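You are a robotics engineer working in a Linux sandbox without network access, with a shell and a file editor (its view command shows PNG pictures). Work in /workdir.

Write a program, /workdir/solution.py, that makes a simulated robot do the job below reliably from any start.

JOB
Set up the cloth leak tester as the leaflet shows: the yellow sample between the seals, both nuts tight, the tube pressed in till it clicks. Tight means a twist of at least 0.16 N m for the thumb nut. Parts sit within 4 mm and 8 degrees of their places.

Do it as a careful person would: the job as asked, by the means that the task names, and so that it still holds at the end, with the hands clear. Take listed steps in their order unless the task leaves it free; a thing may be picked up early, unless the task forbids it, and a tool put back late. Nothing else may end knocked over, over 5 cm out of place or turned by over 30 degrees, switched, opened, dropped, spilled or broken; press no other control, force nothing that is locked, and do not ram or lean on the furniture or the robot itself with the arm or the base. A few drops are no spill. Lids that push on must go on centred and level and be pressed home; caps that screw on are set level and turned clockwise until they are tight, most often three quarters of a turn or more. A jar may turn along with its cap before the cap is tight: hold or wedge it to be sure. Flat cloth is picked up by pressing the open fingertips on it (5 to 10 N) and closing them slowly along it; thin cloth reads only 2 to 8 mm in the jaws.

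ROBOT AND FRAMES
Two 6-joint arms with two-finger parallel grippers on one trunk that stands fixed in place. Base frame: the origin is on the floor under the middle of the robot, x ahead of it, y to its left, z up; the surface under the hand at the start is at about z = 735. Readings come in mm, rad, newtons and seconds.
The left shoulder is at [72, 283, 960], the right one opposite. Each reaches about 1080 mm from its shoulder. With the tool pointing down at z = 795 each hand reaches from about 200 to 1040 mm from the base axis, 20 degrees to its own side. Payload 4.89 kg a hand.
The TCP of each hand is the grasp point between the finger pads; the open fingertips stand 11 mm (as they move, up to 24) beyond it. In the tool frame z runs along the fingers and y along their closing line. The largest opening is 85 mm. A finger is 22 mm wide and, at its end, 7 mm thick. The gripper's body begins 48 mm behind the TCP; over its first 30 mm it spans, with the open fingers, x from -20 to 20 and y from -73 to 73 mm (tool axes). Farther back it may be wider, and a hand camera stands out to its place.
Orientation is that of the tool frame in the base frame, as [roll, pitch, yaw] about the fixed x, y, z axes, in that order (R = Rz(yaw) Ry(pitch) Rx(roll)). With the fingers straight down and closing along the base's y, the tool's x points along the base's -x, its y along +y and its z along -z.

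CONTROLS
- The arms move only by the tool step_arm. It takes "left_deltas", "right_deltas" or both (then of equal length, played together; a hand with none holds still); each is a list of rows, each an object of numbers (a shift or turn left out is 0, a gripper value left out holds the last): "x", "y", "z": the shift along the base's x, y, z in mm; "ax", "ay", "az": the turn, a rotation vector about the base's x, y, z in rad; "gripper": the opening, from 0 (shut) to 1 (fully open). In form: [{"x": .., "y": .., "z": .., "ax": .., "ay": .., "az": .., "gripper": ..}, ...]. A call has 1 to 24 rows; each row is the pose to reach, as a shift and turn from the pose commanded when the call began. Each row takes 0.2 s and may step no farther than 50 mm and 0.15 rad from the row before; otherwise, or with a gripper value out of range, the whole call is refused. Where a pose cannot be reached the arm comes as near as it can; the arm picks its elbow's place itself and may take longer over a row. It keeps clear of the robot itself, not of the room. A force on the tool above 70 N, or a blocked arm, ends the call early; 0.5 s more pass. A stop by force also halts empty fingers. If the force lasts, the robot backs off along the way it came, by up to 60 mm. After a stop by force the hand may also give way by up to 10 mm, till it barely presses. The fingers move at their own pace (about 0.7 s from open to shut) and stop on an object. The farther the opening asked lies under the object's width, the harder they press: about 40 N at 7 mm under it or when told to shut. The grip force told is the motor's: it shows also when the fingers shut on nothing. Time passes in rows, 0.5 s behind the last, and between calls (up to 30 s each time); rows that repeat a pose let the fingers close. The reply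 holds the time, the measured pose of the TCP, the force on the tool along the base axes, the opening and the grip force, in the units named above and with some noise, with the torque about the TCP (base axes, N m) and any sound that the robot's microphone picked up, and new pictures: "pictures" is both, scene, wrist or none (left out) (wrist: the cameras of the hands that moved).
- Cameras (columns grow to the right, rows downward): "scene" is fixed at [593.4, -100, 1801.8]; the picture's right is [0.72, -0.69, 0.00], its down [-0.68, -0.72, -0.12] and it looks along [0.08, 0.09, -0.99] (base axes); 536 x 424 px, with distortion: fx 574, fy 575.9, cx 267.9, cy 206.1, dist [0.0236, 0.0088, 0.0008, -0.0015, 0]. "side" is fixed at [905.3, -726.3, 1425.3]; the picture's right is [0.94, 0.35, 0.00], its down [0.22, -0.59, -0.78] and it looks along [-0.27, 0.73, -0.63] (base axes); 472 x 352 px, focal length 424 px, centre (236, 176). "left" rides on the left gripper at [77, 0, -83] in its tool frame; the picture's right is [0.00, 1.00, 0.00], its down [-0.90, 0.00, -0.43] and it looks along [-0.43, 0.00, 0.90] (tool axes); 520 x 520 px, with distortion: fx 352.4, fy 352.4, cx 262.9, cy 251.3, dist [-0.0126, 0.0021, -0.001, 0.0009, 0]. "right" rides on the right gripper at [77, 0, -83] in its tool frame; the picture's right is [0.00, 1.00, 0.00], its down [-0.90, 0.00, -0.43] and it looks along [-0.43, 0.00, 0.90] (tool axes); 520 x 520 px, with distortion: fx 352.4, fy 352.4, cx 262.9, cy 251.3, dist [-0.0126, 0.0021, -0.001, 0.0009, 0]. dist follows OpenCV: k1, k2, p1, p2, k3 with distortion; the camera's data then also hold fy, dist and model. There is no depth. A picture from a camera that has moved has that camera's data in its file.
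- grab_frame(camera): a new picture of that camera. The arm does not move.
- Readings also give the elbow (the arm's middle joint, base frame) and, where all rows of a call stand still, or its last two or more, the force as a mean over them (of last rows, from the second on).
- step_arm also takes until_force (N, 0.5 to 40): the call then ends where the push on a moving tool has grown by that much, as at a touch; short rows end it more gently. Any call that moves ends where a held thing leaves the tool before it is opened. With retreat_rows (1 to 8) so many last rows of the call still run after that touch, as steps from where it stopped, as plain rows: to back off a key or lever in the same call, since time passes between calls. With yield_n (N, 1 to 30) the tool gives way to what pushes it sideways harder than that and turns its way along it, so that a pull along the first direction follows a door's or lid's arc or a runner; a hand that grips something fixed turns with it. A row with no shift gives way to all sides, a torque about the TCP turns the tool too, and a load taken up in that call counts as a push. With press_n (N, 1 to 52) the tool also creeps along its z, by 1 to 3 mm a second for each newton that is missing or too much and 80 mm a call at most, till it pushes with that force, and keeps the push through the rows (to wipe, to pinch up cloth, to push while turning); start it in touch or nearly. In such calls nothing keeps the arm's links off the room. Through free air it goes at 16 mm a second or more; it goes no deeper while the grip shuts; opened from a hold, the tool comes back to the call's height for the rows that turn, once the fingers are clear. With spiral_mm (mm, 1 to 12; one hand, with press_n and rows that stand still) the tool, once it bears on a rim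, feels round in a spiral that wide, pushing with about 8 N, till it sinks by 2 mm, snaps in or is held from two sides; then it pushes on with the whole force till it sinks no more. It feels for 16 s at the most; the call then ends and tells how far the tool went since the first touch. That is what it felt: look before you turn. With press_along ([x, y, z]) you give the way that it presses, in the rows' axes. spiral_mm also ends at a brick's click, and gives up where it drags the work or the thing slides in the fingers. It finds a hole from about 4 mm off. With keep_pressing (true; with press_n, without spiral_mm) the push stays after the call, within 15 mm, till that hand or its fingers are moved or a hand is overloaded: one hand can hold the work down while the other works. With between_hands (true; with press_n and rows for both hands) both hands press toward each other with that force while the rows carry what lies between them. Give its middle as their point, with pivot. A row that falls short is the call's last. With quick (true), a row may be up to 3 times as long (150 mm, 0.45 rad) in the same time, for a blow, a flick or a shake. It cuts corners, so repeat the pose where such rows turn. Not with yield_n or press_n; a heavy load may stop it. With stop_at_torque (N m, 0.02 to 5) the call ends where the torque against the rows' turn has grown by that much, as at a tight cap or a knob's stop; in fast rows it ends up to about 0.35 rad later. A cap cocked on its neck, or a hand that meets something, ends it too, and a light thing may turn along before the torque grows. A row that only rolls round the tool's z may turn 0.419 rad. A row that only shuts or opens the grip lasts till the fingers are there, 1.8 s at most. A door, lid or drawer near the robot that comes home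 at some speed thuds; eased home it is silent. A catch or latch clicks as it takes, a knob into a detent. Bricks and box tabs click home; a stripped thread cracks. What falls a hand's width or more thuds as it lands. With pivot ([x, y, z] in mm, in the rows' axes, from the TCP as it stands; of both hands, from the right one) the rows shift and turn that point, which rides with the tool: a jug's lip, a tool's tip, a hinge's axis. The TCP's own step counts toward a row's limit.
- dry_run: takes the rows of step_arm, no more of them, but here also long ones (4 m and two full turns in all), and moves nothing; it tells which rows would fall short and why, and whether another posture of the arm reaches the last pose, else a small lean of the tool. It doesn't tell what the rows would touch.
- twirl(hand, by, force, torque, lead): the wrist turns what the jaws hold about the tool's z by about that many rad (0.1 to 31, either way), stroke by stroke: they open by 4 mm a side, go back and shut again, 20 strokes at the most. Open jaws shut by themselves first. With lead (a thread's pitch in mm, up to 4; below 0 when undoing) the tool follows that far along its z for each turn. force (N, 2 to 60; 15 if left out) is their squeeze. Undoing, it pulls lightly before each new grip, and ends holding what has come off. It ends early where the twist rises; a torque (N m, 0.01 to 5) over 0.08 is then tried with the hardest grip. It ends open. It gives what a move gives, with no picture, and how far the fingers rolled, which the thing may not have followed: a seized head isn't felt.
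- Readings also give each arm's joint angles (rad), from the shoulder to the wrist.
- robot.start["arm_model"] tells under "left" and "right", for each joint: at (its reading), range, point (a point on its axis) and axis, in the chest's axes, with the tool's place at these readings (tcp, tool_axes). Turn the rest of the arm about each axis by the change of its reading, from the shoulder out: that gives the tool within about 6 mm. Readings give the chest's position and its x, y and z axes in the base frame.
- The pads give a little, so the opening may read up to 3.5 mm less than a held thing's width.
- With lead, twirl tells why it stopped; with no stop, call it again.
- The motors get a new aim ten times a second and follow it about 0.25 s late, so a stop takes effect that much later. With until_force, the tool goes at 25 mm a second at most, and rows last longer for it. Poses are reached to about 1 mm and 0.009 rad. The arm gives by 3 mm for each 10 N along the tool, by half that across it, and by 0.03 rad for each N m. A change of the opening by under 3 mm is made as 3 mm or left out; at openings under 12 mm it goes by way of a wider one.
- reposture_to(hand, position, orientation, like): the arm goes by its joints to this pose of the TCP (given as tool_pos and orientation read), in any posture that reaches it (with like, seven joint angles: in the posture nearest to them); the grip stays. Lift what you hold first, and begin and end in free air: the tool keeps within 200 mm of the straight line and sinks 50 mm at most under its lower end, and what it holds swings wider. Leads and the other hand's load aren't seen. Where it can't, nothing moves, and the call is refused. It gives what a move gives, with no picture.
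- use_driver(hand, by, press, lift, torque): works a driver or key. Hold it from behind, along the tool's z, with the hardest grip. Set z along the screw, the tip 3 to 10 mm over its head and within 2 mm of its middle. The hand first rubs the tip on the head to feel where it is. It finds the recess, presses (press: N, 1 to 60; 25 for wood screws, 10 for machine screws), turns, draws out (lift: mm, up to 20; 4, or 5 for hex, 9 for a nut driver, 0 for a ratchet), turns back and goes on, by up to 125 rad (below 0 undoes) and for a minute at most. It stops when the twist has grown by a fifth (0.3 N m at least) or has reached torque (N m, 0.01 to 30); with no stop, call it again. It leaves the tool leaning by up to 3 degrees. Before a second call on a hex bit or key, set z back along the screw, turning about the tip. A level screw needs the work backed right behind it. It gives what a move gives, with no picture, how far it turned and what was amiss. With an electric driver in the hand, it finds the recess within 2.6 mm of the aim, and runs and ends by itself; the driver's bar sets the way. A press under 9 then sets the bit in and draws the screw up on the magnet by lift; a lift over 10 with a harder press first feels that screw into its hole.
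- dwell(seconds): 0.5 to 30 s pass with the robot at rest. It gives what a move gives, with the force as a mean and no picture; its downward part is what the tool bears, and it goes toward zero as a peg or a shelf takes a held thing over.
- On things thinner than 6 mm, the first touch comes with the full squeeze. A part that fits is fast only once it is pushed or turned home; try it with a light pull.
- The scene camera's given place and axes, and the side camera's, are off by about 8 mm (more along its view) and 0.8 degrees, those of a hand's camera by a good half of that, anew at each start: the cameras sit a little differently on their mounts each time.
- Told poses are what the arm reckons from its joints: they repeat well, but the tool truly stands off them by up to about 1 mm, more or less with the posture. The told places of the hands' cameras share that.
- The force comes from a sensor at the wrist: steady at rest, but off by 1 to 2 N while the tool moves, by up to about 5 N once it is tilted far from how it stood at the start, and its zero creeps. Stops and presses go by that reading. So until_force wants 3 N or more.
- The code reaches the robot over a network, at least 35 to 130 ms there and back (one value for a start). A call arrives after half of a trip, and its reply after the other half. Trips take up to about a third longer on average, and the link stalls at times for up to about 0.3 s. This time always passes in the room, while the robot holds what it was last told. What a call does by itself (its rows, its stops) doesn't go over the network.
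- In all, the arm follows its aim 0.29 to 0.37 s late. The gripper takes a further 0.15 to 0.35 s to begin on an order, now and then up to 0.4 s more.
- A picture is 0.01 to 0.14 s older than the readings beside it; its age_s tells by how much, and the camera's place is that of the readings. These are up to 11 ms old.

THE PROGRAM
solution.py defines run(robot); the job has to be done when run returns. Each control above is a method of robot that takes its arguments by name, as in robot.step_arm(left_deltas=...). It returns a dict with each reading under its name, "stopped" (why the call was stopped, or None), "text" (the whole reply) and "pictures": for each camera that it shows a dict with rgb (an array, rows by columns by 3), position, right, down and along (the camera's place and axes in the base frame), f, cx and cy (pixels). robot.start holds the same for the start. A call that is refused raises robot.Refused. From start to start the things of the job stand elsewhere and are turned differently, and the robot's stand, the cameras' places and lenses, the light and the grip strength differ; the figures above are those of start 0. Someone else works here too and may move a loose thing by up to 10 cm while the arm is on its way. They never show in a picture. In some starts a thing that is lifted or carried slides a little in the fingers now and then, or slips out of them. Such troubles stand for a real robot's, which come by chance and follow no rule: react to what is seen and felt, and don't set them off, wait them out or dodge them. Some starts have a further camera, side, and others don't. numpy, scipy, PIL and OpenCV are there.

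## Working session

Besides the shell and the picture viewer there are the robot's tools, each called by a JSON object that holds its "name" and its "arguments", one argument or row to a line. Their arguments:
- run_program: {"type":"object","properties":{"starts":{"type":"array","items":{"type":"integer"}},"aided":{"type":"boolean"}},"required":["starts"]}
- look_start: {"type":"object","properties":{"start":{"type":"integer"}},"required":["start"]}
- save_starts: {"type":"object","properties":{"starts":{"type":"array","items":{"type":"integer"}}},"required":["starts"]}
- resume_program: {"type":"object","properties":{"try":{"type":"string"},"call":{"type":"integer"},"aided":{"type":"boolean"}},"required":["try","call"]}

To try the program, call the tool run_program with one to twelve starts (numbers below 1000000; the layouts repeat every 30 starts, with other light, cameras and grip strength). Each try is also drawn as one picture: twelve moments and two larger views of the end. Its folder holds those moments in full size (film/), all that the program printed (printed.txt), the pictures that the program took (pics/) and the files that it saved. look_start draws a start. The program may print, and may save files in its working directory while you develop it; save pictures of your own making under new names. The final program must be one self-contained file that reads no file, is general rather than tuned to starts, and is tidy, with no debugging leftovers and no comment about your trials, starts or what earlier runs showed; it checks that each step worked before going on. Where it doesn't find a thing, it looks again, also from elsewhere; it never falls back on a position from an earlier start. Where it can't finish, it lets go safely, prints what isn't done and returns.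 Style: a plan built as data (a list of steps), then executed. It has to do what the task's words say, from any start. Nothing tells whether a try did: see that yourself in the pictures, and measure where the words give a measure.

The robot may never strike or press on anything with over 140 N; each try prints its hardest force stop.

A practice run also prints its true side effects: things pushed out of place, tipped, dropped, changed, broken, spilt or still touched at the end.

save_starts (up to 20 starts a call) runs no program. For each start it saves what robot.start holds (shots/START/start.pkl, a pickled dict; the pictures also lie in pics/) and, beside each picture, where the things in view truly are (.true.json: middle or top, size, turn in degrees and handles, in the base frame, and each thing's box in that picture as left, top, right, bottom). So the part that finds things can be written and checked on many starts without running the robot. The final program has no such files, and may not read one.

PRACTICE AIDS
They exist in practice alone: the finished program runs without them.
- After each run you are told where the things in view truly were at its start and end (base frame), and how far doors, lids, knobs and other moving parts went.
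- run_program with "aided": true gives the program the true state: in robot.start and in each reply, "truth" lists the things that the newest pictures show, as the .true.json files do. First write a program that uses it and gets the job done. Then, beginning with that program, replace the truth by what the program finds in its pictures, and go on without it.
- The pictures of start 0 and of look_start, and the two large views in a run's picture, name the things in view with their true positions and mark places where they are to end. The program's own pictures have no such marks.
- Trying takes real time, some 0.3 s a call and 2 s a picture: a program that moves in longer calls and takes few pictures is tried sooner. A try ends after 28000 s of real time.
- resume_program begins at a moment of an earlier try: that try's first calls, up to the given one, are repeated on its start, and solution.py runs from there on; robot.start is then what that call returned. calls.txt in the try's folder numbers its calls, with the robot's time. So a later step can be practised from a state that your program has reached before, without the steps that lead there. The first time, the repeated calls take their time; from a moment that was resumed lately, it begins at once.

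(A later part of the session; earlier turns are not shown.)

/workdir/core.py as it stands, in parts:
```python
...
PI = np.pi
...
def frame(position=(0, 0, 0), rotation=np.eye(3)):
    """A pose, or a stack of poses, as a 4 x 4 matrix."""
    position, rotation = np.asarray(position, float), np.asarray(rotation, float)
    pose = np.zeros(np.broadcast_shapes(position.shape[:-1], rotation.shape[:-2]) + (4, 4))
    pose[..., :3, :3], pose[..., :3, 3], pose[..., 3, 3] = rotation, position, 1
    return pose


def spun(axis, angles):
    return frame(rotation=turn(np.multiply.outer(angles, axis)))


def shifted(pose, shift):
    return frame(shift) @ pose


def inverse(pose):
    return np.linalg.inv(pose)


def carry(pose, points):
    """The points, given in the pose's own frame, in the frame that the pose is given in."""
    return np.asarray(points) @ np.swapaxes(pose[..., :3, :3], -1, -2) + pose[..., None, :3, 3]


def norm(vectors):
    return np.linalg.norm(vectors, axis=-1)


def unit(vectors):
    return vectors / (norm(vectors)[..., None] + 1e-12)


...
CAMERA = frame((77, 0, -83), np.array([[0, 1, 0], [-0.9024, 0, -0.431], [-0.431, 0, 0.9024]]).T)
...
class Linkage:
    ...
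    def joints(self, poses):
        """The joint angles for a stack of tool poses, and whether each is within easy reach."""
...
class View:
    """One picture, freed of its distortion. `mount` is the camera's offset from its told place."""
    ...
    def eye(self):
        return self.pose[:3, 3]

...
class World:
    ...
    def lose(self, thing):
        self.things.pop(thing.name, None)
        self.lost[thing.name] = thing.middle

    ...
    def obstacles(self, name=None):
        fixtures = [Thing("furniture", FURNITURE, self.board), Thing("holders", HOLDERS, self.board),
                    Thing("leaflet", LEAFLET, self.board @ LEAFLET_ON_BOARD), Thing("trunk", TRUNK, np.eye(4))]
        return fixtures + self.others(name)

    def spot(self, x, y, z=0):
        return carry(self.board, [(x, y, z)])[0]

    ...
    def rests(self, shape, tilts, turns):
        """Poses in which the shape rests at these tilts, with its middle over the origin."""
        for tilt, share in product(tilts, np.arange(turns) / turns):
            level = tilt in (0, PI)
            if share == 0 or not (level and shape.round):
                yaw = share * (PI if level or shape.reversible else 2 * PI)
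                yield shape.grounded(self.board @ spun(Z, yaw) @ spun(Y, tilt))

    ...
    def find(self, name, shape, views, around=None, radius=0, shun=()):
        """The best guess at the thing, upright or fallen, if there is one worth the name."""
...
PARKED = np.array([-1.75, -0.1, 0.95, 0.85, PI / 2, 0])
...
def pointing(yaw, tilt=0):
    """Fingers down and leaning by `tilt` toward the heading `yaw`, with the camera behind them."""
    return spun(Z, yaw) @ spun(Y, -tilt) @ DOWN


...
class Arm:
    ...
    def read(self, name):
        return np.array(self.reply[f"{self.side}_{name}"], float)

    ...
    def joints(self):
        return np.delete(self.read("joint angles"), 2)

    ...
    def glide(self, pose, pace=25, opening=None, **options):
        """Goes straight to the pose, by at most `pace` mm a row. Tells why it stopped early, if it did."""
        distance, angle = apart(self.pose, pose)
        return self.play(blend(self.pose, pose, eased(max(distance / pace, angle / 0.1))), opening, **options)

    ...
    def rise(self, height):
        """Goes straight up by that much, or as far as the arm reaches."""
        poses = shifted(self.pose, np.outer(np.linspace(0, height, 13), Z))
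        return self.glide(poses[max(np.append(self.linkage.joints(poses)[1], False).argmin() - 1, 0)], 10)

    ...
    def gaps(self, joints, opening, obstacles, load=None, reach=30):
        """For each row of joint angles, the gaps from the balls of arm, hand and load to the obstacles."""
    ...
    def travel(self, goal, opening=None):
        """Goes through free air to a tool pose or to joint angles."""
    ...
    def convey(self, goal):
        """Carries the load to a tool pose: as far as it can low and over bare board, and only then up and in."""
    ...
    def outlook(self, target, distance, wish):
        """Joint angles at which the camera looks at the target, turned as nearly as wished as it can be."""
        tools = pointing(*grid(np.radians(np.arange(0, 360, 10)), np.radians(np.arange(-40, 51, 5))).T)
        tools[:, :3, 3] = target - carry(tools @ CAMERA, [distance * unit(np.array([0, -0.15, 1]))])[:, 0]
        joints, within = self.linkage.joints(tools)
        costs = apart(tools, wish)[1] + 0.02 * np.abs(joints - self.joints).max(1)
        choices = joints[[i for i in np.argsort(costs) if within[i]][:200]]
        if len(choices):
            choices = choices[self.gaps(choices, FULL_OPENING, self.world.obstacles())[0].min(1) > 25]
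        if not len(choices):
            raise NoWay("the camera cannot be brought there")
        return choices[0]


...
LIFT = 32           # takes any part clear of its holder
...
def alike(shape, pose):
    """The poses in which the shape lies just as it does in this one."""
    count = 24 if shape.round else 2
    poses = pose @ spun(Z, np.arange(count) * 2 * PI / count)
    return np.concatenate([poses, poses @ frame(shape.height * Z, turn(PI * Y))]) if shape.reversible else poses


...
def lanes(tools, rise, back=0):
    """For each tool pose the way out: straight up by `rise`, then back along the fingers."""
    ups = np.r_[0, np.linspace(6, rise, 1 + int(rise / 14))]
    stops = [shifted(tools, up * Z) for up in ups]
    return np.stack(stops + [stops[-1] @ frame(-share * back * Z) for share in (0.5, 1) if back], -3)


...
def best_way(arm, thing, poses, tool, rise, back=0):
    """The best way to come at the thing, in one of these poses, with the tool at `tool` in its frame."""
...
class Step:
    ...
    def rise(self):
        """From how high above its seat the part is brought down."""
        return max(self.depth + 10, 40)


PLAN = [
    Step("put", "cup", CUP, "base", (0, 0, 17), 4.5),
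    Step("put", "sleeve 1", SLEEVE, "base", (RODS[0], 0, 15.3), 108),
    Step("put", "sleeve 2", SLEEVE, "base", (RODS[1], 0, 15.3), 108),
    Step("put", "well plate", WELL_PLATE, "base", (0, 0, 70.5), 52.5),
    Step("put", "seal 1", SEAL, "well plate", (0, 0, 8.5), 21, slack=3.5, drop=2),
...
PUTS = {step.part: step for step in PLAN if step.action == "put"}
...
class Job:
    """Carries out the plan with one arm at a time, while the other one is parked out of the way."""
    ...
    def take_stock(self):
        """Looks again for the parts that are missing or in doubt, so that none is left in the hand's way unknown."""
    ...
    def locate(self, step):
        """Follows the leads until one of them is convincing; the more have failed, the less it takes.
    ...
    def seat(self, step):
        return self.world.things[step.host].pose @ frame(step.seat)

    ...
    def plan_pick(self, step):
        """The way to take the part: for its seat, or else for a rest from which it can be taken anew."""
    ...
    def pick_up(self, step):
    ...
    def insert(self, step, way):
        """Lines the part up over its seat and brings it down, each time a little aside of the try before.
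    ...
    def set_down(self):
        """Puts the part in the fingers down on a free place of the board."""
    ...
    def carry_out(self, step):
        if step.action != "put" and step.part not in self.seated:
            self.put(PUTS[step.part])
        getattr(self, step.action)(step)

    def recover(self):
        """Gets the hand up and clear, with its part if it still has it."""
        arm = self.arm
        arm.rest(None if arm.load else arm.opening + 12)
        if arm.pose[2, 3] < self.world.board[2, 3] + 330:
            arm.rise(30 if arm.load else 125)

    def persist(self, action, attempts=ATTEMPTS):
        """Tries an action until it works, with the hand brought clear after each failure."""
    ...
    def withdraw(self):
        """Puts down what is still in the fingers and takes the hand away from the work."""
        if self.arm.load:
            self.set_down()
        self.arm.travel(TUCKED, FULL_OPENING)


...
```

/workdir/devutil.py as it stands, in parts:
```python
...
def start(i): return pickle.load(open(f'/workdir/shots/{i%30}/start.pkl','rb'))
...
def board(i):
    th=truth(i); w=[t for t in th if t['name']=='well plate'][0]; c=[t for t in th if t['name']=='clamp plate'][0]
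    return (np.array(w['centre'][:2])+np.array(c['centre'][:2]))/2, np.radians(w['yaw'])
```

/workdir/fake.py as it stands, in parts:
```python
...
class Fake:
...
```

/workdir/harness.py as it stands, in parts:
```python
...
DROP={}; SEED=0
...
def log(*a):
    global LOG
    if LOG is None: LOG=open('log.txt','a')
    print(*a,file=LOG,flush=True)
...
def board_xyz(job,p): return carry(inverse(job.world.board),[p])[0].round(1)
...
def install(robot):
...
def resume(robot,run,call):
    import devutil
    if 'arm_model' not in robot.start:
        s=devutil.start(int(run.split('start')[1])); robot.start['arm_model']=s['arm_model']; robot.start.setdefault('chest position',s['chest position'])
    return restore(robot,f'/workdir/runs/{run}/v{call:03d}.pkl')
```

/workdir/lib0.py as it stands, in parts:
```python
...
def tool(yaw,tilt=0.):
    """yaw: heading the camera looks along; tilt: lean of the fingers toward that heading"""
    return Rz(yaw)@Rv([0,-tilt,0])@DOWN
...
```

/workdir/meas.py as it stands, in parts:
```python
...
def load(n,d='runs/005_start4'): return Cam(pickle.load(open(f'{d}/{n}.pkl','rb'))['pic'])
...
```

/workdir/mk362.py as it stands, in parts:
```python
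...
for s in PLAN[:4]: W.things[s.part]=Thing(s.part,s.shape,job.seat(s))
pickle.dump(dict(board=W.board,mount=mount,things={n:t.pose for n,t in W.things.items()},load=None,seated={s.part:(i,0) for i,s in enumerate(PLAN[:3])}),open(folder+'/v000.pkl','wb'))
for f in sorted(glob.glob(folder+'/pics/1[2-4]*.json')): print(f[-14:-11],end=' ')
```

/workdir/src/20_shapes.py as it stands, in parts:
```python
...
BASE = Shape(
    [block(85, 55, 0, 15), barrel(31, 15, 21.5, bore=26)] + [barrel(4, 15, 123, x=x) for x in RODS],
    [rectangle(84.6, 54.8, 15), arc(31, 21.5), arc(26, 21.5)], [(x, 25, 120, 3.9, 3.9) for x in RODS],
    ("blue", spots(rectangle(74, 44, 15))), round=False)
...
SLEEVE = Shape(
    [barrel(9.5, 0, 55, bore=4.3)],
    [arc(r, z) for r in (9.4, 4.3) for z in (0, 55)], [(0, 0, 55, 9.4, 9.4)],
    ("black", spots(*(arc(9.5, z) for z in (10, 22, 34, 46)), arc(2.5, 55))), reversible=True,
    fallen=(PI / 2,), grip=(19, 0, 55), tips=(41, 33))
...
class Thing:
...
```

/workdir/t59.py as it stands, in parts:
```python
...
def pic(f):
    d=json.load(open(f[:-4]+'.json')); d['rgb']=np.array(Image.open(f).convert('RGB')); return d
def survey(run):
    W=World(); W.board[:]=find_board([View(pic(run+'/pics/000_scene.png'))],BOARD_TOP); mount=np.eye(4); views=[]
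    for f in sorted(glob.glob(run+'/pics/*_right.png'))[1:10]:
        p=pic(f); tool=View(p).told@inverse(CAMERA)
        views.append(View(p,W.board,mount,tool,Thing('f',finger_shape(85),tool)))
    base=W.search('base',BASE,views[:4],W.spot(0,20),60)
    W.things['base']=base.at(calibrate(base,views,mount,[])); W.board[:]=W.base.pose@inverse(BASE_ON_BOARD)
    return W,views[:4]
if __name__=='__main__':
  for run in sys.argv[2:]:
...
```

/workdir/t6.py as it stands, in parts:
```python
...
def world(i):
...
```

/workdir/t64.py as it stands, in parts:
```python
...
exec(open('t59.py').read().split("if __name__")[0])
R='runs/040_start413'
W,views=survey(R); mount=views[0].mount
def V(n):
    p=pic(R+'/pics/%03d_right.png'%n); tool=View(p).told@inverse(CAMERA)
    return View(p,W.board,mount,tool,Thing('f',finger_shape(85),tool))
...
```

```bash
cd /workdir && sed -i 's/r\[h+._width.\]=sh.held_width/r[h+"_width"]=sh.grip[0]-sh.give/' fake.py && cat > mk413.py <<'E'
import sys,pickle; sys.argv=['x','core']
exec(open('t59.py').read().split("if __name__")[0])
folder='runs/040_start413'
W,views=survey(folder); mount=views[0].mount
for step in sorted(PUTS.values(),key=lambda s:-s.shape.half.prod()): W.things[step.part]=W.find(step.part,step.shape,views)
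job=Job.__new__(Job); job.world=W
for s in PLAN[:2]: W.things[s.part]=Thing(s.part,s.shape,job.seat(s))
W.things.pop('sleeve 2')
for n in (73,75,79,83,86,89,91,95,101,103,107):
    p=pic(folder+'/pics/%03d_right.png'%n); v=View(p); tool=v.told@inverse(CAMERA)
    ray=v.told[:3,:3]@unit(np.array([0,-.15,1])); hit=v.eye+ray*(W.board[2,3]+15-v.eye[2])/ray[2]
    print(n,'tcp',carry(inverse(W.board),[tool[:3,3]])[0],'looks at',carry(inverse(W.board),[hit])[0])
pickle.dump(dict(board=W.board,mount=mount,things={n:t.pose for n,t in W.things.items()},load=None,seated={s.part:(i,0) for i,s in enumerate(PLAN[:2])}),open(folder+'/v000.pkl','wb'))
import fake
f=fake.Fake(23); J=f.job=Job(f); J.world.board[:]=W.board; J.world.things=W.things; f.shape=None
J.idle.travel(PARKED); J.arm.is_calibrated=True
for x in (-200,-137,-60,0,60,120,200):
    J.world.things['sleeve 2']=Thing('sleeve 2',SLEEVE,W.board@frame((x,173,2))@spun(Y,PI/2)@frame(-SLEEVE.middle))
    t=time.time()
    try:
        w=J.plan_pick(PUTS['sleeve 2']); T=inverse(W.board)@w.lane[0]
        print(x,J.arm.side,'cost %.2f'%w.cost,'open',w.opening,'tcp',T[:3,3],'z',T[:3,2].round(2),'y',T[:3,1].round(2),'%.1fs'%(time.time()-t))
    except Trouble as e: print(x,e)
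E
OMP_NUM_THREADS=1 python3 mk413.py
```

```text
73 tcp [-58.2  19.6 198.3] looks at [-53.9  20.1  15. ]
75 tcp [-57.4  20.  191.3] looks at [-55.2  20.9  15. ]
79 tcp [-58.   18.7 173.8] looks at [-61.   20.9  15. ]
83 tcp [-57.3  19.5  81.1] looks at [-87.9  27.9  15. ]
86 tcp [-57.4  19.4 198.9] looks at [-53.8  19.3  15. ]
89 tcp [-353.7  154.7  157.7] looks at [-361.4  155.    15. ]
91 tcp [-354.4  156.5   64.9] looks at [-391.   156.2   15. ]
95 tcp [-354.7  156.3   96.2] looks at [-381.9  156.    15. ]
101 tcp [-130.1  102.6  241.1] looks at [-124.7  162.7   15. ]
103 tcp [-125.6  161.8  248.7] looks at [-123.8  161.4   15. ]
107 tcp [-105.8  152.6  247. ] looks at [-126.3  162.6   15. ]
-200 right cost 5.11 open 69.0 tcp [-200.  165.   23.] z [ 0. -0. -1.] y [-1.  0. -0.] 18.9s
-137 right cost 5.14 open 69.0 tcp [-137.  165.   23.] z [ 0. -0. -1.] y [-1.  0. -0.] 18.2s
-60 right cost 5.34 open 69.0 tcp [-60. 165.  23.] z [ 0. -0. -1.] y [-1.  0. -0.] 17.5s
0 right cost 5.61 open 69.0 tcp [  0.  161.7  19.9] z [ 0.   0.7 -0.7] y [ 1. -0.  0.] 16.0s
60 there is no way to take the sleeve 2
120 there is no way to take the sleeve 2
200 there is no way to take the sleeve 2
```

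```bash
cd /workdir && cat > t65.py <<'E'
import sys,pickle; sys.argv=['x','core']
exec(open('t59.py').read().split("if __name__")[0])
import fake
d=pickle.load(open('runs/040_start413/v000.pkl','rb')); shapes={s.part:s.shape for s in PLAN}; shapes['base']=BASE
f=fake.Fake(23); J=f.job=Job(f); W=J.world; W.board[:]=d['board']; W.things={n:Thing(n,shapes[n],p) for n,p in d['things'].items()}; f.shape=None
for n,t in W.things.items(): print(n,carry(inverse(W.board),[t.middle])[0])
arm=J.arm
for x in (0,60,120):
    tool=W.board@frame((x,165,23))@pointing(PI/2)
    ways=lanes(tool[None],LIFT,60); j,ok=arm.linkage.joints(ways[0]); print(x,ok,j[0].round(2))
    for o in W.obstacles():
        g,r=arm.gaps(j,69,[o]); 
        if g.min()<3: print('   ',o.name,g.min().round(1),np.unravel_index(g.argmin(),g.shape),r[g.min(0).argmin()])
E
OMP_NUM_THREADS=1 python3 t65.py
```

```text
base [ 0.  20.  61.5]
well plate [-229.9   -1.2   23.3]
clamp plate [229.7  -0.1  19.9]
funnel [340.8  98.3  30.1]
cup [ 0.  20.  39.5]
tube [169.7 109.7  74.5]
sleeve 1 [-58.   20.   42.8]
hoop [-330.   103.6   12.9]
nut 1 [ 169.8 -110.     7.6]
nut 2 [ 251.8 -119.7    7.5]
seal 1 [-160.3  103.7   11.8]
seal 2 [-245.1  103.3   12.2]
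0 [ True  True False False False False] [ 0.3  1.4  0.3  1.6  1.6 -0.5]
60 [False False False False False False] [ 0.2  1.5  0.   1.5  1.6 -0.6]
120 [False False False False False False] [ 0.2  1.5  0.   1.5  1.6 -0.6]
    tube -2.2 (np.int64(4), np.int64(98)) 17.0
```

```bash
cd /workdir && cat > solution.py <<'E'
import sys; sys.path.insert(0,'/workdir')
import core, harness, devutil
from core import *
def run(robot):
    s=devutil.start(23); robot.start.setdefault('arm_model',s['arm_model']); robot.start.setdefault('chest position',s['chest position'])
    job=harness.resume(robot,'040_start413',0)
    job.world.lost['sleeve 2']=job.world.spot(-125,162,60)
    for step in PLAN[2:4]: job.persist(lambda n: job.carry_out(step))
    job.withdraw()
E
```

```text
(no output)
```

{"name": "resume_program", "arguments": {
  "try": "040_start413",
  "call": 99
}}

```text
start 413: the program ran to its end; ended at 778 s after 128 calls; force stops 0; side effects: none; picture: runs/041_start413/film.png
truly, at the start (base frame, mm): drip cup middle [422.0, 50.0, 769.0], turned -111.0 degrees; leg sleeve middle [661.0, -248.0, 773.0], turned 117.0 degrees; leg sleeve middle [634.0, 217.0, 773.0], turned 20.0 degrees; well plate middle [612.0, 18.0, 769.0], turned -45.0 degrees; seal ring middle [735.0, 42.0, 757.0], turned -45.0 degrees; seal ring middle [675.0, 103.0, 757.0], turned -45.0 degrees; cloth sample hoop middle [615.0, 163.0, 758.0], turned -45.0 degrees; clamp plate middle [937.0, -308.0, 766.0], turned -45.0 degrees; funnel middle [1085.0, -317.0, 776.0], turned -14.0 degrees; thumb nut middle [817.0, -343.0, 753.0], turned -45.0 degrees; thumb nut middle [868.0, -408.0, 753.0], turned 163.0 degrees; sight tube middle [972.0, -187.0, 821.0], turned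 -45.0 degrees; tester base middle [788.0, -131.0, 807.0], turned -45.0 degrees; grey work board middle [774.0, -145.0, 753.0], turned -45.0 degrees; tester leaflet middle [969.0, 49.0, 868.0], turned -45.0 degrees
truly, at the end (base frame, mm): drip cup middle [789.0, -131.0, 785.0], turned -141.0 degrees; leg sleeve middle [747.0, -90.0, 789.0], turned 162.0 degrees; leg sleeve middle [829.0, -172.0, 789.0], turned 72.0 degrees; well plate middle [789.0, -131.0, 832.0], turned -45.0 degrees; seal ring middle [735.0, 42.0, 757.0], turned -45.0 degrees; seal ring middle [675.0, 103.0, 757.0], turned -45.0 degrees; cloth sample hoop middle [615.0, 163.0, 758.0], turned -45.0 degrees; clamp plate middle [937.0, -308.0, 766.0], turned -45.0 degrees; funnel middle [1085.0, -317.0, 776.0], turned -14.0 degrees; thumb nut middle [817.0, -343.0, 753.0], turned -45.0 degrees; thumb nut middle [868.0, -408.0, 753.0], turned 163.0 degrees; sight tube middle [972.0, -187.0, 821.0], turned -45.0 degrees
t658 Trouble: the sleeve 2 slipped out of the fingers
```

```bash
cd /workdir && cp core_v10.py solution.py; cat lg.sh; grep -v "fit\[" runs/041_start413/log.txt | cut -c1-190 | head -120
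```

```text
#!/bin/bash
# lg.sh run from-pattern to-pattern
sed -n "/$2/,/$3/p" runs/$1/log.txt | grep -E '=====|spiral|STOP|!!!|seated [a-z]|lowered|follow|heard|twirl|  -- (sw|set|rev|sur)|found|DROP|pick |fit.pick' | grep -v "===== carry" | sed -E 's/ w[0-9]+ / /; s/\{[^}]*\}//; s/ d \[[^]]*\]//; s/F \[[^]]*\]//; s/; trying again//; s/ +/ /g' | cut -c1-${4:-120}
===== carry_out put sleeve 2
  -- locate put sleeve 2
  -- look_closely put sleeve 2
1 t336 w244 17r  g85 d [-226.5  491.6   -4.3] err [ 0.  -0.2  0.3] z 985.7 F [-0.8 -0.7  0.2] w 85.1 0.1  
2 t337 w245 1r {'pictures': 'wrist'}  d [0. 0. 0.] err [ 0.   0.2 -0.1] z 985.6 F [-0.6 -0.8  0.1] w 85.1 0.1  
3 t342 w248 18r  g85 d [37.5 46.   7.5] err [ 0.1  0.3 -0.1] z 993.0 F [-0.6  0.   0.4] w 85.1 0.0  
4 t343 w249 1r {'pictures': 'wrist'}  d [0. 0. 0.] err [ 0.   0.  -0.1] z 992.9 F [-0.4  0.1  0.5] w 85.1 0.0  
5 t347 w252 17r  g85 d [  3.9 -11.1  -2.3] err [-0.4 -0.4  0.1] z 990.7 F [-0.3  0.2 -0.1] w 85.1 0.2  
6 t352 w255 17r  g85 d [ 4.4 -9.1  1.4] err [-0.1 -0.1 -0. ] z 992.1 F [-0.8 -0.8  0. ] w 85.1 0.0  
7 t353 w256 1r {'pictures': 'wrist'}  d [0. 0. 0.] err [ 0.1  0.1 -0.2] z 991.9 F [-0.6 -0.9  0. ] w 85.1 0.1  
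   found 0.55 [-137.2  173.     2.2] tilt 90
  -- survey
8 t364 w270 19r  g85 d [-336.4   31.2  128.8] err [ 0.2 -0.2  0.6] z 1121.3 F [-0.5 -0.3  0.2] w 85.1 0.0  
9 t365 w271 1r {'pictures': 'wrist'}  d [0. 0. 0.] err [0.1 0.  0. ] z 1121.3 F [-0.5 -0.5  0.1] w 85.1 0.1  
10 t368 w273 9r  g85 d [ 169.2 -169.7   -0.6] err [ 0.2  0.1 -0.4] z 1120.3 F [-0.6  0.   0.1] w 85.1 0.0  
11 t369 w274 1r {'pictures': 'wrist'}  d [0. 0. 0.] err [-0.1  0.2 -0.1] z 1120.2 F [-0.4 -0.2 -0.1] w 85.1 0.1  
12 t372 w276 9r  g85 d [ 169.3 -170.3    0.5] err [-0.2 -0.5  0.1] z 1120.8 F [-0.3 -0.1  0.2] w 85.1 0.1  
13 t373 w277 1r {'pictures': 'wrist'}  d [0. 0. 0.] err [0. 0. 0.] z 1120.8 F [-0.7  0.1  0.2] w 85.1 0.0  
14 t376 w279 10r  g85 d [  96.8 -230.6  -29.3] err [-0.6  0.4 -0.2] z 1091.3 F [-0.8 -0.6 -0.1] w 85.1 0.1  
15 t377 w280 1r {'pictures': 'wrist'}  d [0. 0. 0.] err [0.2 0.  0.3] z 1091.6 F [-1.  -0.6  0.3] w 85.1 0.2  
  -- look_closely put sleeve 2
16 t395 w306 12r  g85 d [  15.2  215.7 -161.6] err [ 0.5 -0.4  0.2] z 930.2 F [-0.1 -0.5  0.3] w 85.1 0.1  
17 t396 w307 1r {'pictures': 'wrist'}  d [0. 0. 0.] err [ 0.  -0.1  0. ] z 930.2 F [-0.5 -0.8  0.3] w 85.1 0.0  
18 t401 w310 19r  g85 d [-4.3 11.4 -0.1] err [-0.3  0.5 -0.2] z 929.9 F [-0.5 -1.  -0.2] w 85.1 0.0  
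19 t405 w313 19r  g85 d [-3.3  9.6  1.8] err [ 0.5  0.2 -0.1] z 931.6 F [-0.3 -0.4  0.4] w 85.1 0.1  
20 t406 w314 1r {'pictures': 'wrist'}  d [0. 0. 0.] err [0.  0.  0.1] z 931.7 F [-0.3 -0.4  0.3] w 85.1 0.1  
21 t412 w318 23r  g85 d [ 6.7  1.  -0. ] err [-0.5 -0.1  0. ] z 931.7 F [-0.6  0.   0. ] w 85.1 0.0  
22 t413 w319 1r {'pictures': 'wrist'}  d [0. 0. 0.] err [0.  0.1 0. ] z 931.7 F [-0.8  0.1 -0.2] w 85.1 0.1  
   found None
  -- survey
23 t435 w348 23r  g85 d [  67.1 -216.    58.2] err [ 0.1 -0.3 -0.2] z 989.7 F [-1.2  1.2  0.8] w 85.1 0.2  
24 t436 w349 1r {'pictures': 'wrist'}  d [0. 0. 0.] err [0. 0. 0.] z 989.7 F [-1.1  1.2  0.6] w 85.1 0.0  
25 t438 w351 7r  g85 d [-102.7   92.5    6.7] err [-0.5  0.2  0.3] z 996.7 F [-0.1 -0.1  0. ] w 85.1 0.0  
26 t439 w352 1r {'pictures': 'wrist'}  d [0. 0. 0.] err [ 0.1 -0.2  0. ] z 996.7 F [-0.1  0.1  0. ] w 85.1 0.1  
27 t442 w354 9r  g85 d [-158.4  159.4   -0.3] err [ 0.7  0.2 -0. ] z 996.4 F [-0.1 -0.1  0.3] w 85.1 0.2  
28 t443 w355 1r {'pictures': 'wrist'}  d [0. 0. 0.] err [ 0.1 -0.2 -0.2] z 996.2 F [-0.3  0.   0.3] w 85.1 0.2  
29 t446 w357 9r  g85 d [-159.7  159.3    0.2] err [-0.5 -0.1  0.3] z 996.7 F [ 0.  -0.2  0. ] w 85.1 0.2  
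30 t447 w358 1r {'pictures': 'wrist'}  d [0. 0. 0.] err [0.1 0.  0. ] z 996.7 F [ 0.3 -0.5  0. ] w 85.1 0.1  
31 t449 w360 9r  g85 d [-158.5  159.4   -0.3] err [-0.3  0.4  0.3] z 996.7 F [-0.1 -0.2  0.5] w 85.1 0.1  
32 t450 w361 1r {'pictures': 'wrist'}  d [0. 0. 0.] err [ 0.3 -0.2 -0.1] z 996.6 F [-0.3  0.2  0.5] w 85.1 0.0  
33 t453 w362 9r  g85 d [155.8 155.2  -0.2] err [ 0.3 -0.2 -0.5] z 995.9 F [-0.5 -0.1  0.3] w 85.1 0.1  
34 t454 w364 1r {'pictures': 'wrist'}  d [0. 0. 0.] err [-0.2  0.   0. ] z 995.9 F [-0.5 -0.1  0.5] w 85.1 0.0  
35 t457 w365 9r  g85 d [ 158.8 -159.2    0.5] err [ 0.1 -0.   0.4] z 996.8 F [-1.1  0.   0.4] w 85.1 0.0  
36 t458 w367 1r {'pictures': 'wrist'}  d [0. 0. 0.] err [-0.1  0.2 -0.2] z 996.6 F [-1.1  0.   0.4] w 85.1 0.1  
37 t460 w368 8r  g85 d [ 130.5 -125.7    0.4] err [-0.1 -0.7  0.3] z 997.3 F [-0.5  0.7  0.3] w 85.1 0.1  
38 t461 w369 1r {'pictures': 'wrist'}  d [0. 0. 0.] err [0.  0.2 0. ] z 997.3 F [-0.6  0.5  0.4] w 85.1 0.1  
39 t464 w371 7r  g85 d [ 107.1 -119.6  -13.8] err [-0.2  0.2 -0.9] z 982.6 F [-1.1  1.2  0.6] w 85.1 0.1  
40 t465 w372 1r {'pictures': 'wrist'}  d [0. 0. 0.] err [-0.1  0.1  0. ] z 982.6 F [-0.9  1.1  0.7] w 85.1 0.1  
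41 t467 w374 8r  g85 d [  99.8 -142.1  -28.8] err [0.1 0.1 0.7] z 954.5 F [-1.1  1.5  0.5] w 85.1 0.1  
42 t468 w375 1r {'pictures': 'wrist'}  d [0. 0. 0.] err [ 0.   0.1 -0.2] z 954.3 F [-1.1  1.5  0.5] w 85.1 0.1  
  -- look_closely put sleeve 2
43 t502 w432 15r  g85 d [-264.6  375.9  -49. ] err [0.5 0.2 0. ] z 905.3 F [-0.7 -0.2  0.4] w 85.1 0.0  
44 t503 w433 1r {'pictures': 'wrist'}  d [0. 0. 0.] err [0.2 0.  0. ] z 905.3 F [-0.6 -0.5  0.5] w 85.1 0.1  
45 t508 w437 19r  g85 d [ 1.5 -2.9 -0. ] err [-1.2 -0.5  0. ] z 905.3 F [-0.5  0.3  0.2] w 85.1 0.1  
46 t512 w439 19r  g85 d [ 2.6 -2.1 -0. ] err [ 0.5 -0.   0. ] z 905.3 F [-0.7  0.   0.4] w 85.1 0.1  
47 t514 w441 1r {'pictures': 'wrist'}  d [0. 0. 0.] err [0.  0.1 0. ] z 905.3 F [-0.8  0.4  0.3] w 85.1 0.0  
48 t519 w444 23r  g85 d [ 2.1  6.8 -0. ] err [0.  0.2 0.1] z 905.4 F [-0.1 -0.4  0.5] w 85.1 0.0  
49 t520 w445 1r {'pictures': 'wrist'}  d [0. 0. 0.] err [ 0.   0.  -0.2] z 905.2 F [-0.4 -0.2  0.3] w 85.1 0.2  
   found 0.59 [-137.2  173.     1.1] tilt 90
   pick right cost 5.2 hand tilt 0 hold tilt 90
50 t543 w480 5r  g85 d [ -8.2  -8.6 -46.3] err [ 1.  -0.2  0.7] z 859.6 F [-0.3 -0.2  0.5] w 85.1 0.1  
51 t544 w481 1r {'pictures': 'wrist'}  d [0. 0. 0.] err [-0.1  0.  -0.1] z 859.5 F [-0.4  0.1  0.3] w 85.1 0.1  
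   follow sleeve 2 0.76 [-137.1  173.2    2.2] tilt 90
   pick right cost 5.1 hand tilt 0 hold tilt 90
52 t568 w513 23r {'until_force': 8} g69 d [ -0.7   0.2 -91.7] err [-1.   0.2 -0.6] z 767.2 F [-0.6  0.3  0.4] w 69.1 0.0  
53 t569 w515 1r {'pictures': 'wrist'}  d [0. 0. 0.] err [0.  0.  0.3] z 767.5 F [-0.8  0.5  0.6] w 69.1 0.1  
54 t570 w516 4r   d [ 0.9 -0.1  0.2] err [ 0.2 -0.2 -0.2] z 767.5 F [-0.4  0.   0.5] w 69.1 0.0  
55 t572 w519 3r  g46 d [0. 0. 0.] err [0.  0.  0.1] z 767.6 F [-0.5  0.2  0.6] w 54.7 29.8  
56 t574 w521 4r   d [ 0.  0. 32.] err [ 0.2 -0.1 -0.4] z 799.2 F [-0.7 -0.2  0.5] w 54.7 29.6  
57 t575 w523 1r {'pictures': 'wrist'}  d [0. 0. 0.] err [ 0.   0.1 -0.1] z 799.1 F [-0.9  0.1  0.4] w 54.7 29.5  
   load sleeve 2 0.82 d [-0.47 -0.03  0.17] deg [ 0.  0. -0.]
  -- set_down
58 t579 w528 14r   d [ -73.5 -126.3  129.3] err [-0.   0.6  0.7] z 929.1 F [-0.8  0.   0.4] w 54.7 29.6  
59 t583 w533 14r   d [-103.   -81.9 -115. ] err [ 0.3 -0.4 -0.3] z 813.8 F [-0.9 -0.2  0.4] w 54.7 29.5  
60 t586 w537 12r   d [  89.7 -119.6    0.3] err [-0.5 -0.6  0. ] z 814.1 F [-0.7  0.1  0.6] w 54.7 29.6  
61 t591 w543 20r {'until_force': 6}  d [  0.   0. -24.] err [-0.1  0.5 -0.4] z 789.7 F [-0.7  0.2  0.3] w 54.7 29.7  
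62 t595 w549 19r {'until_force': 6}  d [  0.1  -0.5 -22.4] err [0.7 0.5 6.8] z 774.1 F [0.1 0.2 0.9] w 54.7 29.5 STOP row 18: force 
   lowered to [   6.35 -153.68    9.49]
63 t597 w551 3r  g69 d [0. 0. 0.] err [0. 0. 0.] z 774.1 F [ 0.1 -0.2  0.6] w 69.1 0.1  
64 t599 w552 7r   d [ 0.  0. 40.] err [-0.2 -0.2  0.4] z 814.5 F [-0.6  0.   0.1] w 69.1 0.0  
  -- review
65 t602 w555 11r  g85 d [114.9  80.1  73.2] err [-0.2  0.1 -0.3] z 887.4 F [-0.6 -0.7  0.8] w 85.1 0.0  
66 t603 w556 1r {'pictures': 'wrist'}  d [0. 0. 0.] err [ 0.1 -0.1  0.1] z 887.5 F [-0.6 -0.6  0.2] w 85.1 0.0  
67 t607 w559 17r  g85 d [14.7  2.5  0.2] err [-0.1 -0.  -0.4] z 887.3 F [-0.7  0.   0. ] w 85.1 0.0  
68 t608 w560 1r {'pictures': 'wrist'}  d [0. 0. 0.] err [0. 0. 0.] z 887.3 F [-0.6 -0.1  0. ] w 85.1 0.1  
69 t613 w563 17r  g85 d [-5.7  7.5 -2.9] err [ 0.  -0.2  0.3] z 884.7 F [0.  0.1 0.1] w 85.1 0.1  
70 t617 w566 16r  g85 d [-7.4  5.9  3. ] err [-0.   0.   0.1] z 887.8 F [-0.8  0.1  0.9] w 85.1 0.1  
71 t618 w567 1r {'pictures': 'wrist'}  d [0. 0. 0.] err [ 0.   0.  -0.1] z 887.7 F [-0.9  0.2  0.6] w 85.1 0.1  
   pick right cost 3.3 hand tilt 70 hold tilt 20
72 t629 w579 21r  g85 d [-36.7  -8.4  24.5] err [ 0.2 -0.2 -0.1] z 912.1 F [-1.4  1.3  0.9] w 85.1 0.1  
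73 t634 w582 20r  g85 d [-170.5  -53.8  -95.2] err [-0.1  0.4 -0.4] z 816.5 F [-2.3  1.8  1.4] w 85.1 0.0  
74 t634 w584 1r {'pictures': 'wrist'}  d [0. 0. 0.] err [0.  0.  0.1] z 816.6 F [-2.2  1.7  1.3] w 85.1 0.0  
   follow sleeve 2 0.87 [  29.7 -117.9    9.1] tilt 90
   pick right cost 3.3 hand tilt 70 hold tilt 20
75 t645 w596 23r {'until_force': 8} g33 d [ 55.7 -13.2 -52.6] err [ 0.  -0.3  0.6] z 764.6 F [-2.6  1.8  1.4] w 33.3 0.0  
76 t646 w597 1r {'pictures': 'wrist'}  d [0. 0. 0.] err [0. 0. 0.] z 764.6 F [-2.6  1.8  1.1] w 33.3 0.2  
77 t649 w601 3r  g10 d [0. 0. 0.] err [0. 0. 0.] z 764.6 F [-2.6  1.5  1.4] w 17.6 24.1  
78 t650 w603 4r   d [ 0.  0. 32.] err [-0.3 -0.1 -0.5] z 796.1 F [-2.4  1.4  0.4] w 17.6 24.1  
79 t651 w604 1r {'pictures': 'wrist'}  d [0. 0. 0.] err [0.1 0.  0. ] z 796.1 F [-2.5  1.5  0.6] w 17.6 24.1  
   load sleeve 2 0.75 d [-0.06 -0.26  0.05] deg [ 0.2 -0.1 -0.1]
80 t656 w610 15r   d [ 90.4 -13.7  60.4] err [0.1 0.3 0.4] z 856.9 F [-1.3  0.6  0.2] w 17.6 24.3  
81 t658 w614 14r   d [-29.4 -18.1   5.3] err [-0.3  0.2 26. ] z 888.2 F [-1.  -0.4  0.6] w 10.4 0.0 STOP row 11: the held thing left the tool heard: thud
!!! Trouble: the sleeve 2 slipped out of the fingers
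  -- recover
82 t660 w615 3r  g22 d [0. 0. 0.] err [ 0.   0.  -0.2] z 888.0 F [-1.2 -0.8  0.4] w 22.4 0.0  
83 t664 w618 16r   d [  0.   0. 125.] err [-0.3  0.1  0.3] z 1013.3 F [-1.2 -0.8  0.2] w 22.4 0.0  
===== carry_out put sleeve 2
  -- locate put sleeve 2
  -- look_closely put sleeve 2
84 t666 w619 6r  g85 d [-32.6 -36.5 -27.9] err [0.5 0.2 0. ] z 985.4 F [-1.  -0.3  0.4] w 85.1 0.2  
85 t668 w621 1r {'pictures': 'wrist'}  d [0. 0. 0.] err [ 0.1  0.1 -0.2] z 985.2 F [-1.  -0.5  0.4] w 85.1 0.2  
86 t672 w623 18r  g85 d [54.6 35.6  7.1] err [-0.4 -0.4  0.1] z 992.4 F [-0.8 -0.5  0.6] w 85.1 0.0  
87 t673 w624 1r {'pictures': 'wrist'}  d [0. 0. 0.] err [-0.1  0.   0. ] z 992.4 F [-1.  -0.5  0.6] w 85.1 0.0  
88 t677 w627 17r  g85 d [-14.   14.9   0. ] err [ 0.2 -0.5 -0. ] z 992.4 F [-0.3 -0.2  0.7] w 85.1 0.1  
89 t681 w630 16r  g85 d [-12.3  12.7  -0.1] err [0.3 0.3 0.1] z 992.4 F [-0.8 -0.1  0.7] w 85.1 0.2  
90 t682 w631 1r {'pictures': 'wrist'}  d [0. 0. 0.] err [ 0.   0.1 -0.2] z 992.2 F [-0.6 -0.3  0.6] w 85.1 0.0  
   found 0.94 [  63.9 -105.1   27.5] tilt 0
91 t685 w634 6r  g85 d [ 15.4 -20.6 -90.2] err [-0.  -0.   0.2] z 902.2 F [-0.8 -0.6  0.5] w 85.1 0.1  
92 t686 w635 1r {'pictures': 'wrist'}  d [0. 0. 0.] err [0.  0.  0.2] z 902.4 F [-0.6 -0.4  0.5] w 85.1 0.1  
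   follow sleeve 2 0.94 [  64.  -105.    27.7] tilt 0
```

```bash
cd /workdir && cp core.py core_v11.py; for d in runs/0[2-3]*; do if grep -q "Not done" $d/printed.txt 2>/dev/null; then echo "== $d: $(grep -c DROP $d/log.txt 2>/dev/null) drops"; grep -v "^$" $d/printed.txt | tail -4 | cut -c1-130; fi; done
```

```text
== runs/020_start121: 0 drops
t376 Trouble: the cup is not between the fingers
t411 Trouble: the cup is not between the fingers
t444 Trouble: the cup is not between the fingers
t450 Not done: put the cup, put the sleeve 1, put the sleeve 2, put the well plate, put the seal 1, put the hoop, put the seal 2, 
== runs/021_start121: 0 drops
t378 Trouble: the sleeve 2 is not between the fingers
t402 Trouble: the sleeve 2 is not between the fingers
t428 Trouble: the sleeve 2 is not between the fingers
t434 Not done: put the sleeve 2, put the well plate, put the seal 1, put the hoop, put the seal 2, put the clamp plate, put the nu
== runs/021_start168: 0 drops
t1193 Trouble: there is no way to take the funnel
t1224 Trouble: there is no way to take the funnel
t1255 Trouble: there is no way to take the funnel
t1267 Not done: put the funnel
== runs/029_start262: 3 drops
t754 Trouble: the seal 2 is not between the fingers
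t773 Trouble: the seal 2 is not between the fingers
t791 Trouble: the seal 2 is not between the fingers
t797 Not done: put the seal 2, put the clamp plate, put the nut 1, tighten the nut 1, put the nut 2, tighten the nut 2, tighten th
== runs/029_start263: 1 drops
t377 Trouble: the sleeve 2 is nowhere to be seen
t604 Trouble: the sleeve 2 is nowhere to be seen
t828 Trouble: the sleeve 2 is nowhere to be seen
t848 Not done: put the sleeve 2, put the well plate, put the seal 1, put the hoop, put the seal 2, put the clamp plate, put the nu
== runs/032_start273: 5 drops
t2369 Trouble: there is no way to take the nut 2
t2616 Trouble: there is no way to take the nut 2
t2870 Trouble: there is no way to take the nut 2
t2879 Not done: put the nut 2, tighten the nut 2, tighten the nut 1, put the tube, press the tube, put the funnel
== runs/032_start274: 2 drops
t2712 Trouble: the nut 2 did not come tight
t2947 Trouble: the nut 2 did not come tight
t3181 Trouble: the nut 2 did not come tight
t3186 Not done: tighten the nut 2, tighten the nut 1, put the tube, press the tube, put the funnel
== runs/032_start275: 3 drops
t1505 Trouble: the fingers met something on their way to the nut 1
t1587 Trouble: the fingers met something on their way to the nut 1
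t1641 Trouble: the fingers met something on their way to the nut 1
t1647 Not done: put the nut 1, tighten the nut 1, put the nut 2, tighten the nut 2, tighten the nut 1, put the tube, press the tub
== runs/032_start285: 3 drops
t574 Trouble: the arm was stopped on its way: the arm fell short
t576 Trouble: the arm was stopped on its way: the arm fell short
t579 Trouble: the arm was stopped on its way: the arm fell short
t580 Not done: put the well plate, put the seal 1, put the hoop, put the seal 2, put the clamp plate, put the nut 1, tighten the n
```

```bash
cd /workdir && cat > groove_solution.py <<'E'
"""practice only: lets parts go at the leaflet's foot, then has the program fetch them"""
import sys; sys.path.insert(0,'/workdir')
import core, harness
from core import *
from harness import log, board_xyz
def leave(job,part,x,y,lying=False):
    step=PUTS[part]; W=job.world
    job.pick_up(step); arm=job.arm; load=arm.load; tool=inverse(load.pose)
    rest=next(W.rests(load.shape,[0],1)); way=None
    for up in (25,40,60,90):
        poses=alike(load.shape,shifted(rest,W.spot(x,y,up)))
        way=best_way(arm,load,poses,tool,40)
        if way: break
    if not way: log('!!! cannot leave',part); job.set_down(); return False
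    arm.convey(way.lane[-1]); arm.glide(way.lane[0],8)
    held=arm.held; arm.load=None; arm.rest(min(way.opening+10,85)); W.lose(held); arm.rise(125)
    log('   DROP',part,'at',board_xyz(job,held.middle)); return True
def fetch(job,part):
    step=PUTS[part]
    def go(n):
        if not job.arm.load:
            if part not in job.world.things: job.locate(step)
            job.pick_up(step)
        job.set_down()
    core.SEARCHES=1
    try: job.persist(go,4); core.print('FETCHED',part)
    except Trouble: core.print('FAILED',part)
def run(robot):
    spy=harness.install(robot); job=Job(spy)
    job.persist(job.get_bearings); job.take_stock(); W=job.world
    rng=np.random.default_rng(int(robot.start['pictures']['scene']['rgb'].sum()))
    near=-1 if norm(W.spot(-150,170)[:2])<norm(W.spot(150,170)[:2]) else 1
    parts=list(rng.permutation(['tube','cup','funnel','seal 1','hoop','nut 1','sleeve 1']))[:5]
    for part in map(str,parts):
        log('===== groove',part)
        try:
            if part in W.things and leave(job,part,near*rng.uniform(20,190),rng.uniform(165,185)): fetch(job,part)
        except Trouble as e:
            core.print('setting up',part,e); job.recover()
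    job.withdraw()
E
cp groove_solution.py solution.py
```

```text
(no output)
```

{"name": "run_program", "arguments": {
  "starts": [30,32,34,36]
}}

```text
start 30: the program ran to its end; ended at 494 s after 156 calls; force stops 0; side effects: none; picture: runs/042_start30/film.png
truly, at the start (base frame, mm): drip cup middle [687.0, -201.0, 769.0], turned -49.0 degrees; leg sleeve middle [541.0, 340.0, 773.0], turned 136.0 degrees; leg sleeve middle [518.0, 40.0, 773.0], turned 30.0 degrees; well plate middle [576.0, 124.0, 769.0], turned -45.0 degrees; seal ring middle [700.0, 148.0, 757.0], turned -45.0 degrees; seal ring middle [640.0, 209.0, 757.0], turned -45.0 degrees; cloth sample hoop middle [580.0, 269.0, 758.0], turned -45.0 degrees; clamp plate middle [902.0, -202.0, 766.0], turned -45.0 degrees; funnel middle [979.0, -154.0, 776.0], turned 134.0 degrees; thumb nut middle [771.0, -226.0, 753.0], turned 158.0 degrees; thumb nut middle [831.0, -286.0, 753.0], turned -45.0 degrees; sight tube middle [937.0, -81.0, 821.0], turned -45.0 degrees; tester base middle [753.0, -25.0, 807.0], turned -45.0 degrees; grey work board middle [739.0, -39.0, 753.0], turned -45.0 degrees
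truly, at the end (base frame, mm): drip cup middle [697.0, -166.0, 769.0], turned -49.0 degrees; leg sleeve middle [541.0, 340.0, 773.0], turned 136.0 degrees; leg sleeve middle [518.0, 40.0, 773.0], turned 30.0 degrees; well plate middle [576.0, 124.0, 769.0], turned -45.0 degrees; seal ring middle [633.0, -103.0, 749.0], turned -105.0 degrees; seal ring middle [640.0, 209.0, 757.0], turned -45.0 degrees; cloth sample hoop middle [591.0, -18.0, 750.0], turned -15.0 degrees; clamp plate middle [902.0, -202.0, 766.0], turned -45.0 degrees; funnel middle [929.0, -357.0, 776.0], turned 148.0 degrees; thumb nut middle [760.0, -229.0, 753.0], turned 158.0 degrees; thumb nut middle [831.0, -286.0, 753.0], turned -45.0 degrees; sight tube middle [937.0, -81.0, 821.0], turned -45.0 degrees
t390 FETCHED funnel

start 32: the program ran to its end; ended at 754 s after 190 calls; force stops 0; side effects: none; picture: runs/042_start32/film.png
truly, at the start (base frame, mm): drip cup middle [640.0, -125.0, 769.0], turned -139.0 degrees; leg sleeve middle [751.0, -144.0, 773.0], turned 113.0 degrees; leg sleeve middle [551.0, -62.0, 773.0], turned -165.0 degrees; well plate middle [647.0, 53.0, 769.0], turned -45.0 degrees; seal ring middle [771.0, 78.0, 757.0], turned -45.0 degrees; seal ring middle [711.0, 138.0, 757.0], turned -45.0 degrees; cloth sample hoop middle [651.0, 198.0, 758.0], turned -45.0 degrees; clamp plate middle [972.0, -272.0, 766.0], turned -45.0 degrees; funnel middle [915.0, -25.0, 776.0], turned -138.0 degrees; thumb nut middle [852.0, -308.0, 753.0], turned -45.0 degrees; thumb nut middle [902.0, -357.0, 753.0], turned -45.0 degrees; sight tube middle [1008.0, -152.0, 821.0], turned -45.0 degrees; grey work board middle [810.0, -110.0, 753.0],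 turned -45.0 degrees; tester base middle [824.0, -95.0, 807.0], turned -45.0 degrees
truly, at the end (base frame, mm): drip cup middle [640.0, -125.0, 769.0], turned -139.0 degrees; leg sleeve middle [746.0, -173.0, 773.0], turned 113.0 degrees; leg sleeve middle [551.0, -62.0, 773.0], turned -165.0 degrees; well plate middle [647.0, 53.0, 769.0], turned -45.0 degrees; seal ring middle [771.0, 78.0, 757.0], turned -45.0 degrees; seal ring middle [958.0, -428.0, 749.0], turned -105.0 degrees; cloth sample hoop middle [619.0, -45.0, 750.0], turned -15.0 degrees; clamp plate middle [972.0, -272.0, 766.0], turned -45.0 degrees; funnel middle [835.0, 39.0, 764.0], turned -134.0 degrees; thumb nut middle [852.0, -308.0, 753.0], turned -45.0 degrees; thumb nut middle [902.0, -357.0, 753.0], turned -45.0 degrees; sight tube middle [788.0, -263.0, 821.0], turned 0.0 degrees
t621 FETCHED tube
t743 setting up funnel the funnel is not between the fingers

start 34: the program ran to its end; ended at 1290 s after 358 calls; force stops 0; side effects: none; picture: runs/042_start34/film.png
truly, at the start (base frame, mm): drip cup middle [353.0, -45.0, 769.0], turned -151.0 degrees; leg sleeve middle [369.0, -178.0, 773.0], turned 62.0 degrees; leg sleeve middle [344.0, -120.0, 773.0], turned -169.0 degrees; well plate middle [495.0, 130.0, 769.0], turned -90.0 degrees; seal ring middle [600.0, 60.0, 757.0], turned -90.0 degrees; seal ring middle [600.0, 145.0, 757.0], turned -90.0 degrees; cloth sample hoop middle [600.0, 230.0, 758.0], turned -90.0 degrees; clamp plate middle [495.0, -330.0, 766.0], turned -90.0 degrees; funnel middle [623.0, -331.0, 776.0], turned -73.0 degrees; thumb nut middle [385.0, -270.0, 753.0], turned -90.0 degrees; thumb nut middle [385.0, -340.0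, 753.0], turned -90.0 degrees; sight tube middle [605.0, -270.0, 821.0], turned -90.0 degrees; tester leaflet middle [776.0, -93.0, 868.0], turned -91.0 degrees; tester base middle [515.0, -100.0, 807.0], turned -90.0 degrees; grey work board middle [495.0, -100.0, 753.0], turned -90.0 degrees
truly, at the end (base frame, mm): drip cup middle [375.0, 21.0, 769.0], turned -64.0 degrees; leg sleeve middle [685.0, -12.0, 762.0], turned 20.0 degrees; leg sleeve middle [344.0, -120.0, 773.0], turned -169.0 degrees; well plate middle [495.0, 130.0, 769.0], turned -90.0 degrees; seal ring middle [600.0, 60.0, 757.0], turned -90.0 degrees; seal ring middle [600.0, 145.0, 757.0], turned -90.0 degrees; cloth sample hoop middle [405.0, -69.0, 750.0], turned -28.0 degrees; clamp plate middle [495.0, -330.0, 766.0], turned -90.0 degrees; funnel middle [623.0, -331.0, 776.0], turned -73.0 degrees; thumb nut middle [404.0, -249.0, 753.0], turned -134.0 degrees; thumb nut middle [385.0, -340.0, 753.0], turned -90.0 degrees; sight tube middle [712.0, 62.0, 806.0], turned -98.0 degrees
truly, parts that move: door lever turns from 0 (shut) to 40 (open) degrees: -0 at the start, -0 to -0 on the way, -0 at the end
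t563 Trouble: the tube is nowhere to be seen
t571 FAILED tube
t657 FETCHED cup
t906 FETCHED hoop
t1003 FETCHED nut 1
t1279 Trouble: the sleeve 1 is nowhere to be seen
t1286 FAILED sleeve 1

start 36: the program ran to its end; ended at 774 s after 245 calls; force stops 0; side effects: none; picture: runs/042_start36/film.png
truly, at the start (base frame, mm): drip cup middle [566.0, -95.0, 769.0], turned 75.0 degrees; leg sleeve middle [653.0, -124.0, 773.0], turned -87.0 degrees; leg sleeve middle [524.0, -377.0, 773.0], turned -168.0 degrees; well plate middle [495.0, -270.0, 769.0], turned -90.0 degrees; seal ring middle [600.0, -340.0, 757.0], turned -90.0 degrees; seal ring middle [600.0, -255.0, 757.0], turned -90.0 degrees; cloth sample hoop middle [600.0, -170.0, 758.0], turned -90.0 degrees; clamp plate middle [495.0, -730.0, 766.0], turned -90.0 degrees; funnel middle [552.0, -864.0, 776.0], turned -23.0 degrees; thumb nut middle [404.0, -687.0, 753.0], turned 1.0 degrees; thumb nut middle [385.0, -740.0, 753.0], turned -90.0 degrees; sight tube middle [605.0, -670.0, 821.0], turned -90.0 degrees
truly, at the end (base frame, mm): drip cup middle [375.0, -621.0, 769.0], turned -10.0 degrees; leg sleeve middle [653.0, -124.0, 773.0], turned -87.0 degrees; leg sleeve middle [524.0, -377.0, 773.0], turned -168.0 degrees; well plate middle [495.0, -270.0, 769.0], turned -90.0 degrees; seal ring middle [406.0, -471.0, 749.0], turned -138.0 degrees; seal ring middle [600.0, -255.0, 757.0], turned -90.0 degrees; cloth sample hoop middle [376.0, -379.0, 750.0], turned -91.0 degrees; clamp plate middle [495.0, -730.0, 766.0], turned -90.0 degrees; funnel middle [585.0, -859.0, 776.0], turned -6.0 degrees; thumb nut middle [374.0, -529.0, 753.0], turned 57.0 degrees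; thumb nut middle [385.0, -740.0, 753.0], turned -90.0 degrees; sight tube middle [605.0, -670.0, 821.0], turned -90.0 degrees
t215 FETCHED nut 1
t300 FETCHED cup
t392 FETCHED hoop
t680 FETCHED funnel
t770 FETCHED seal 1
```

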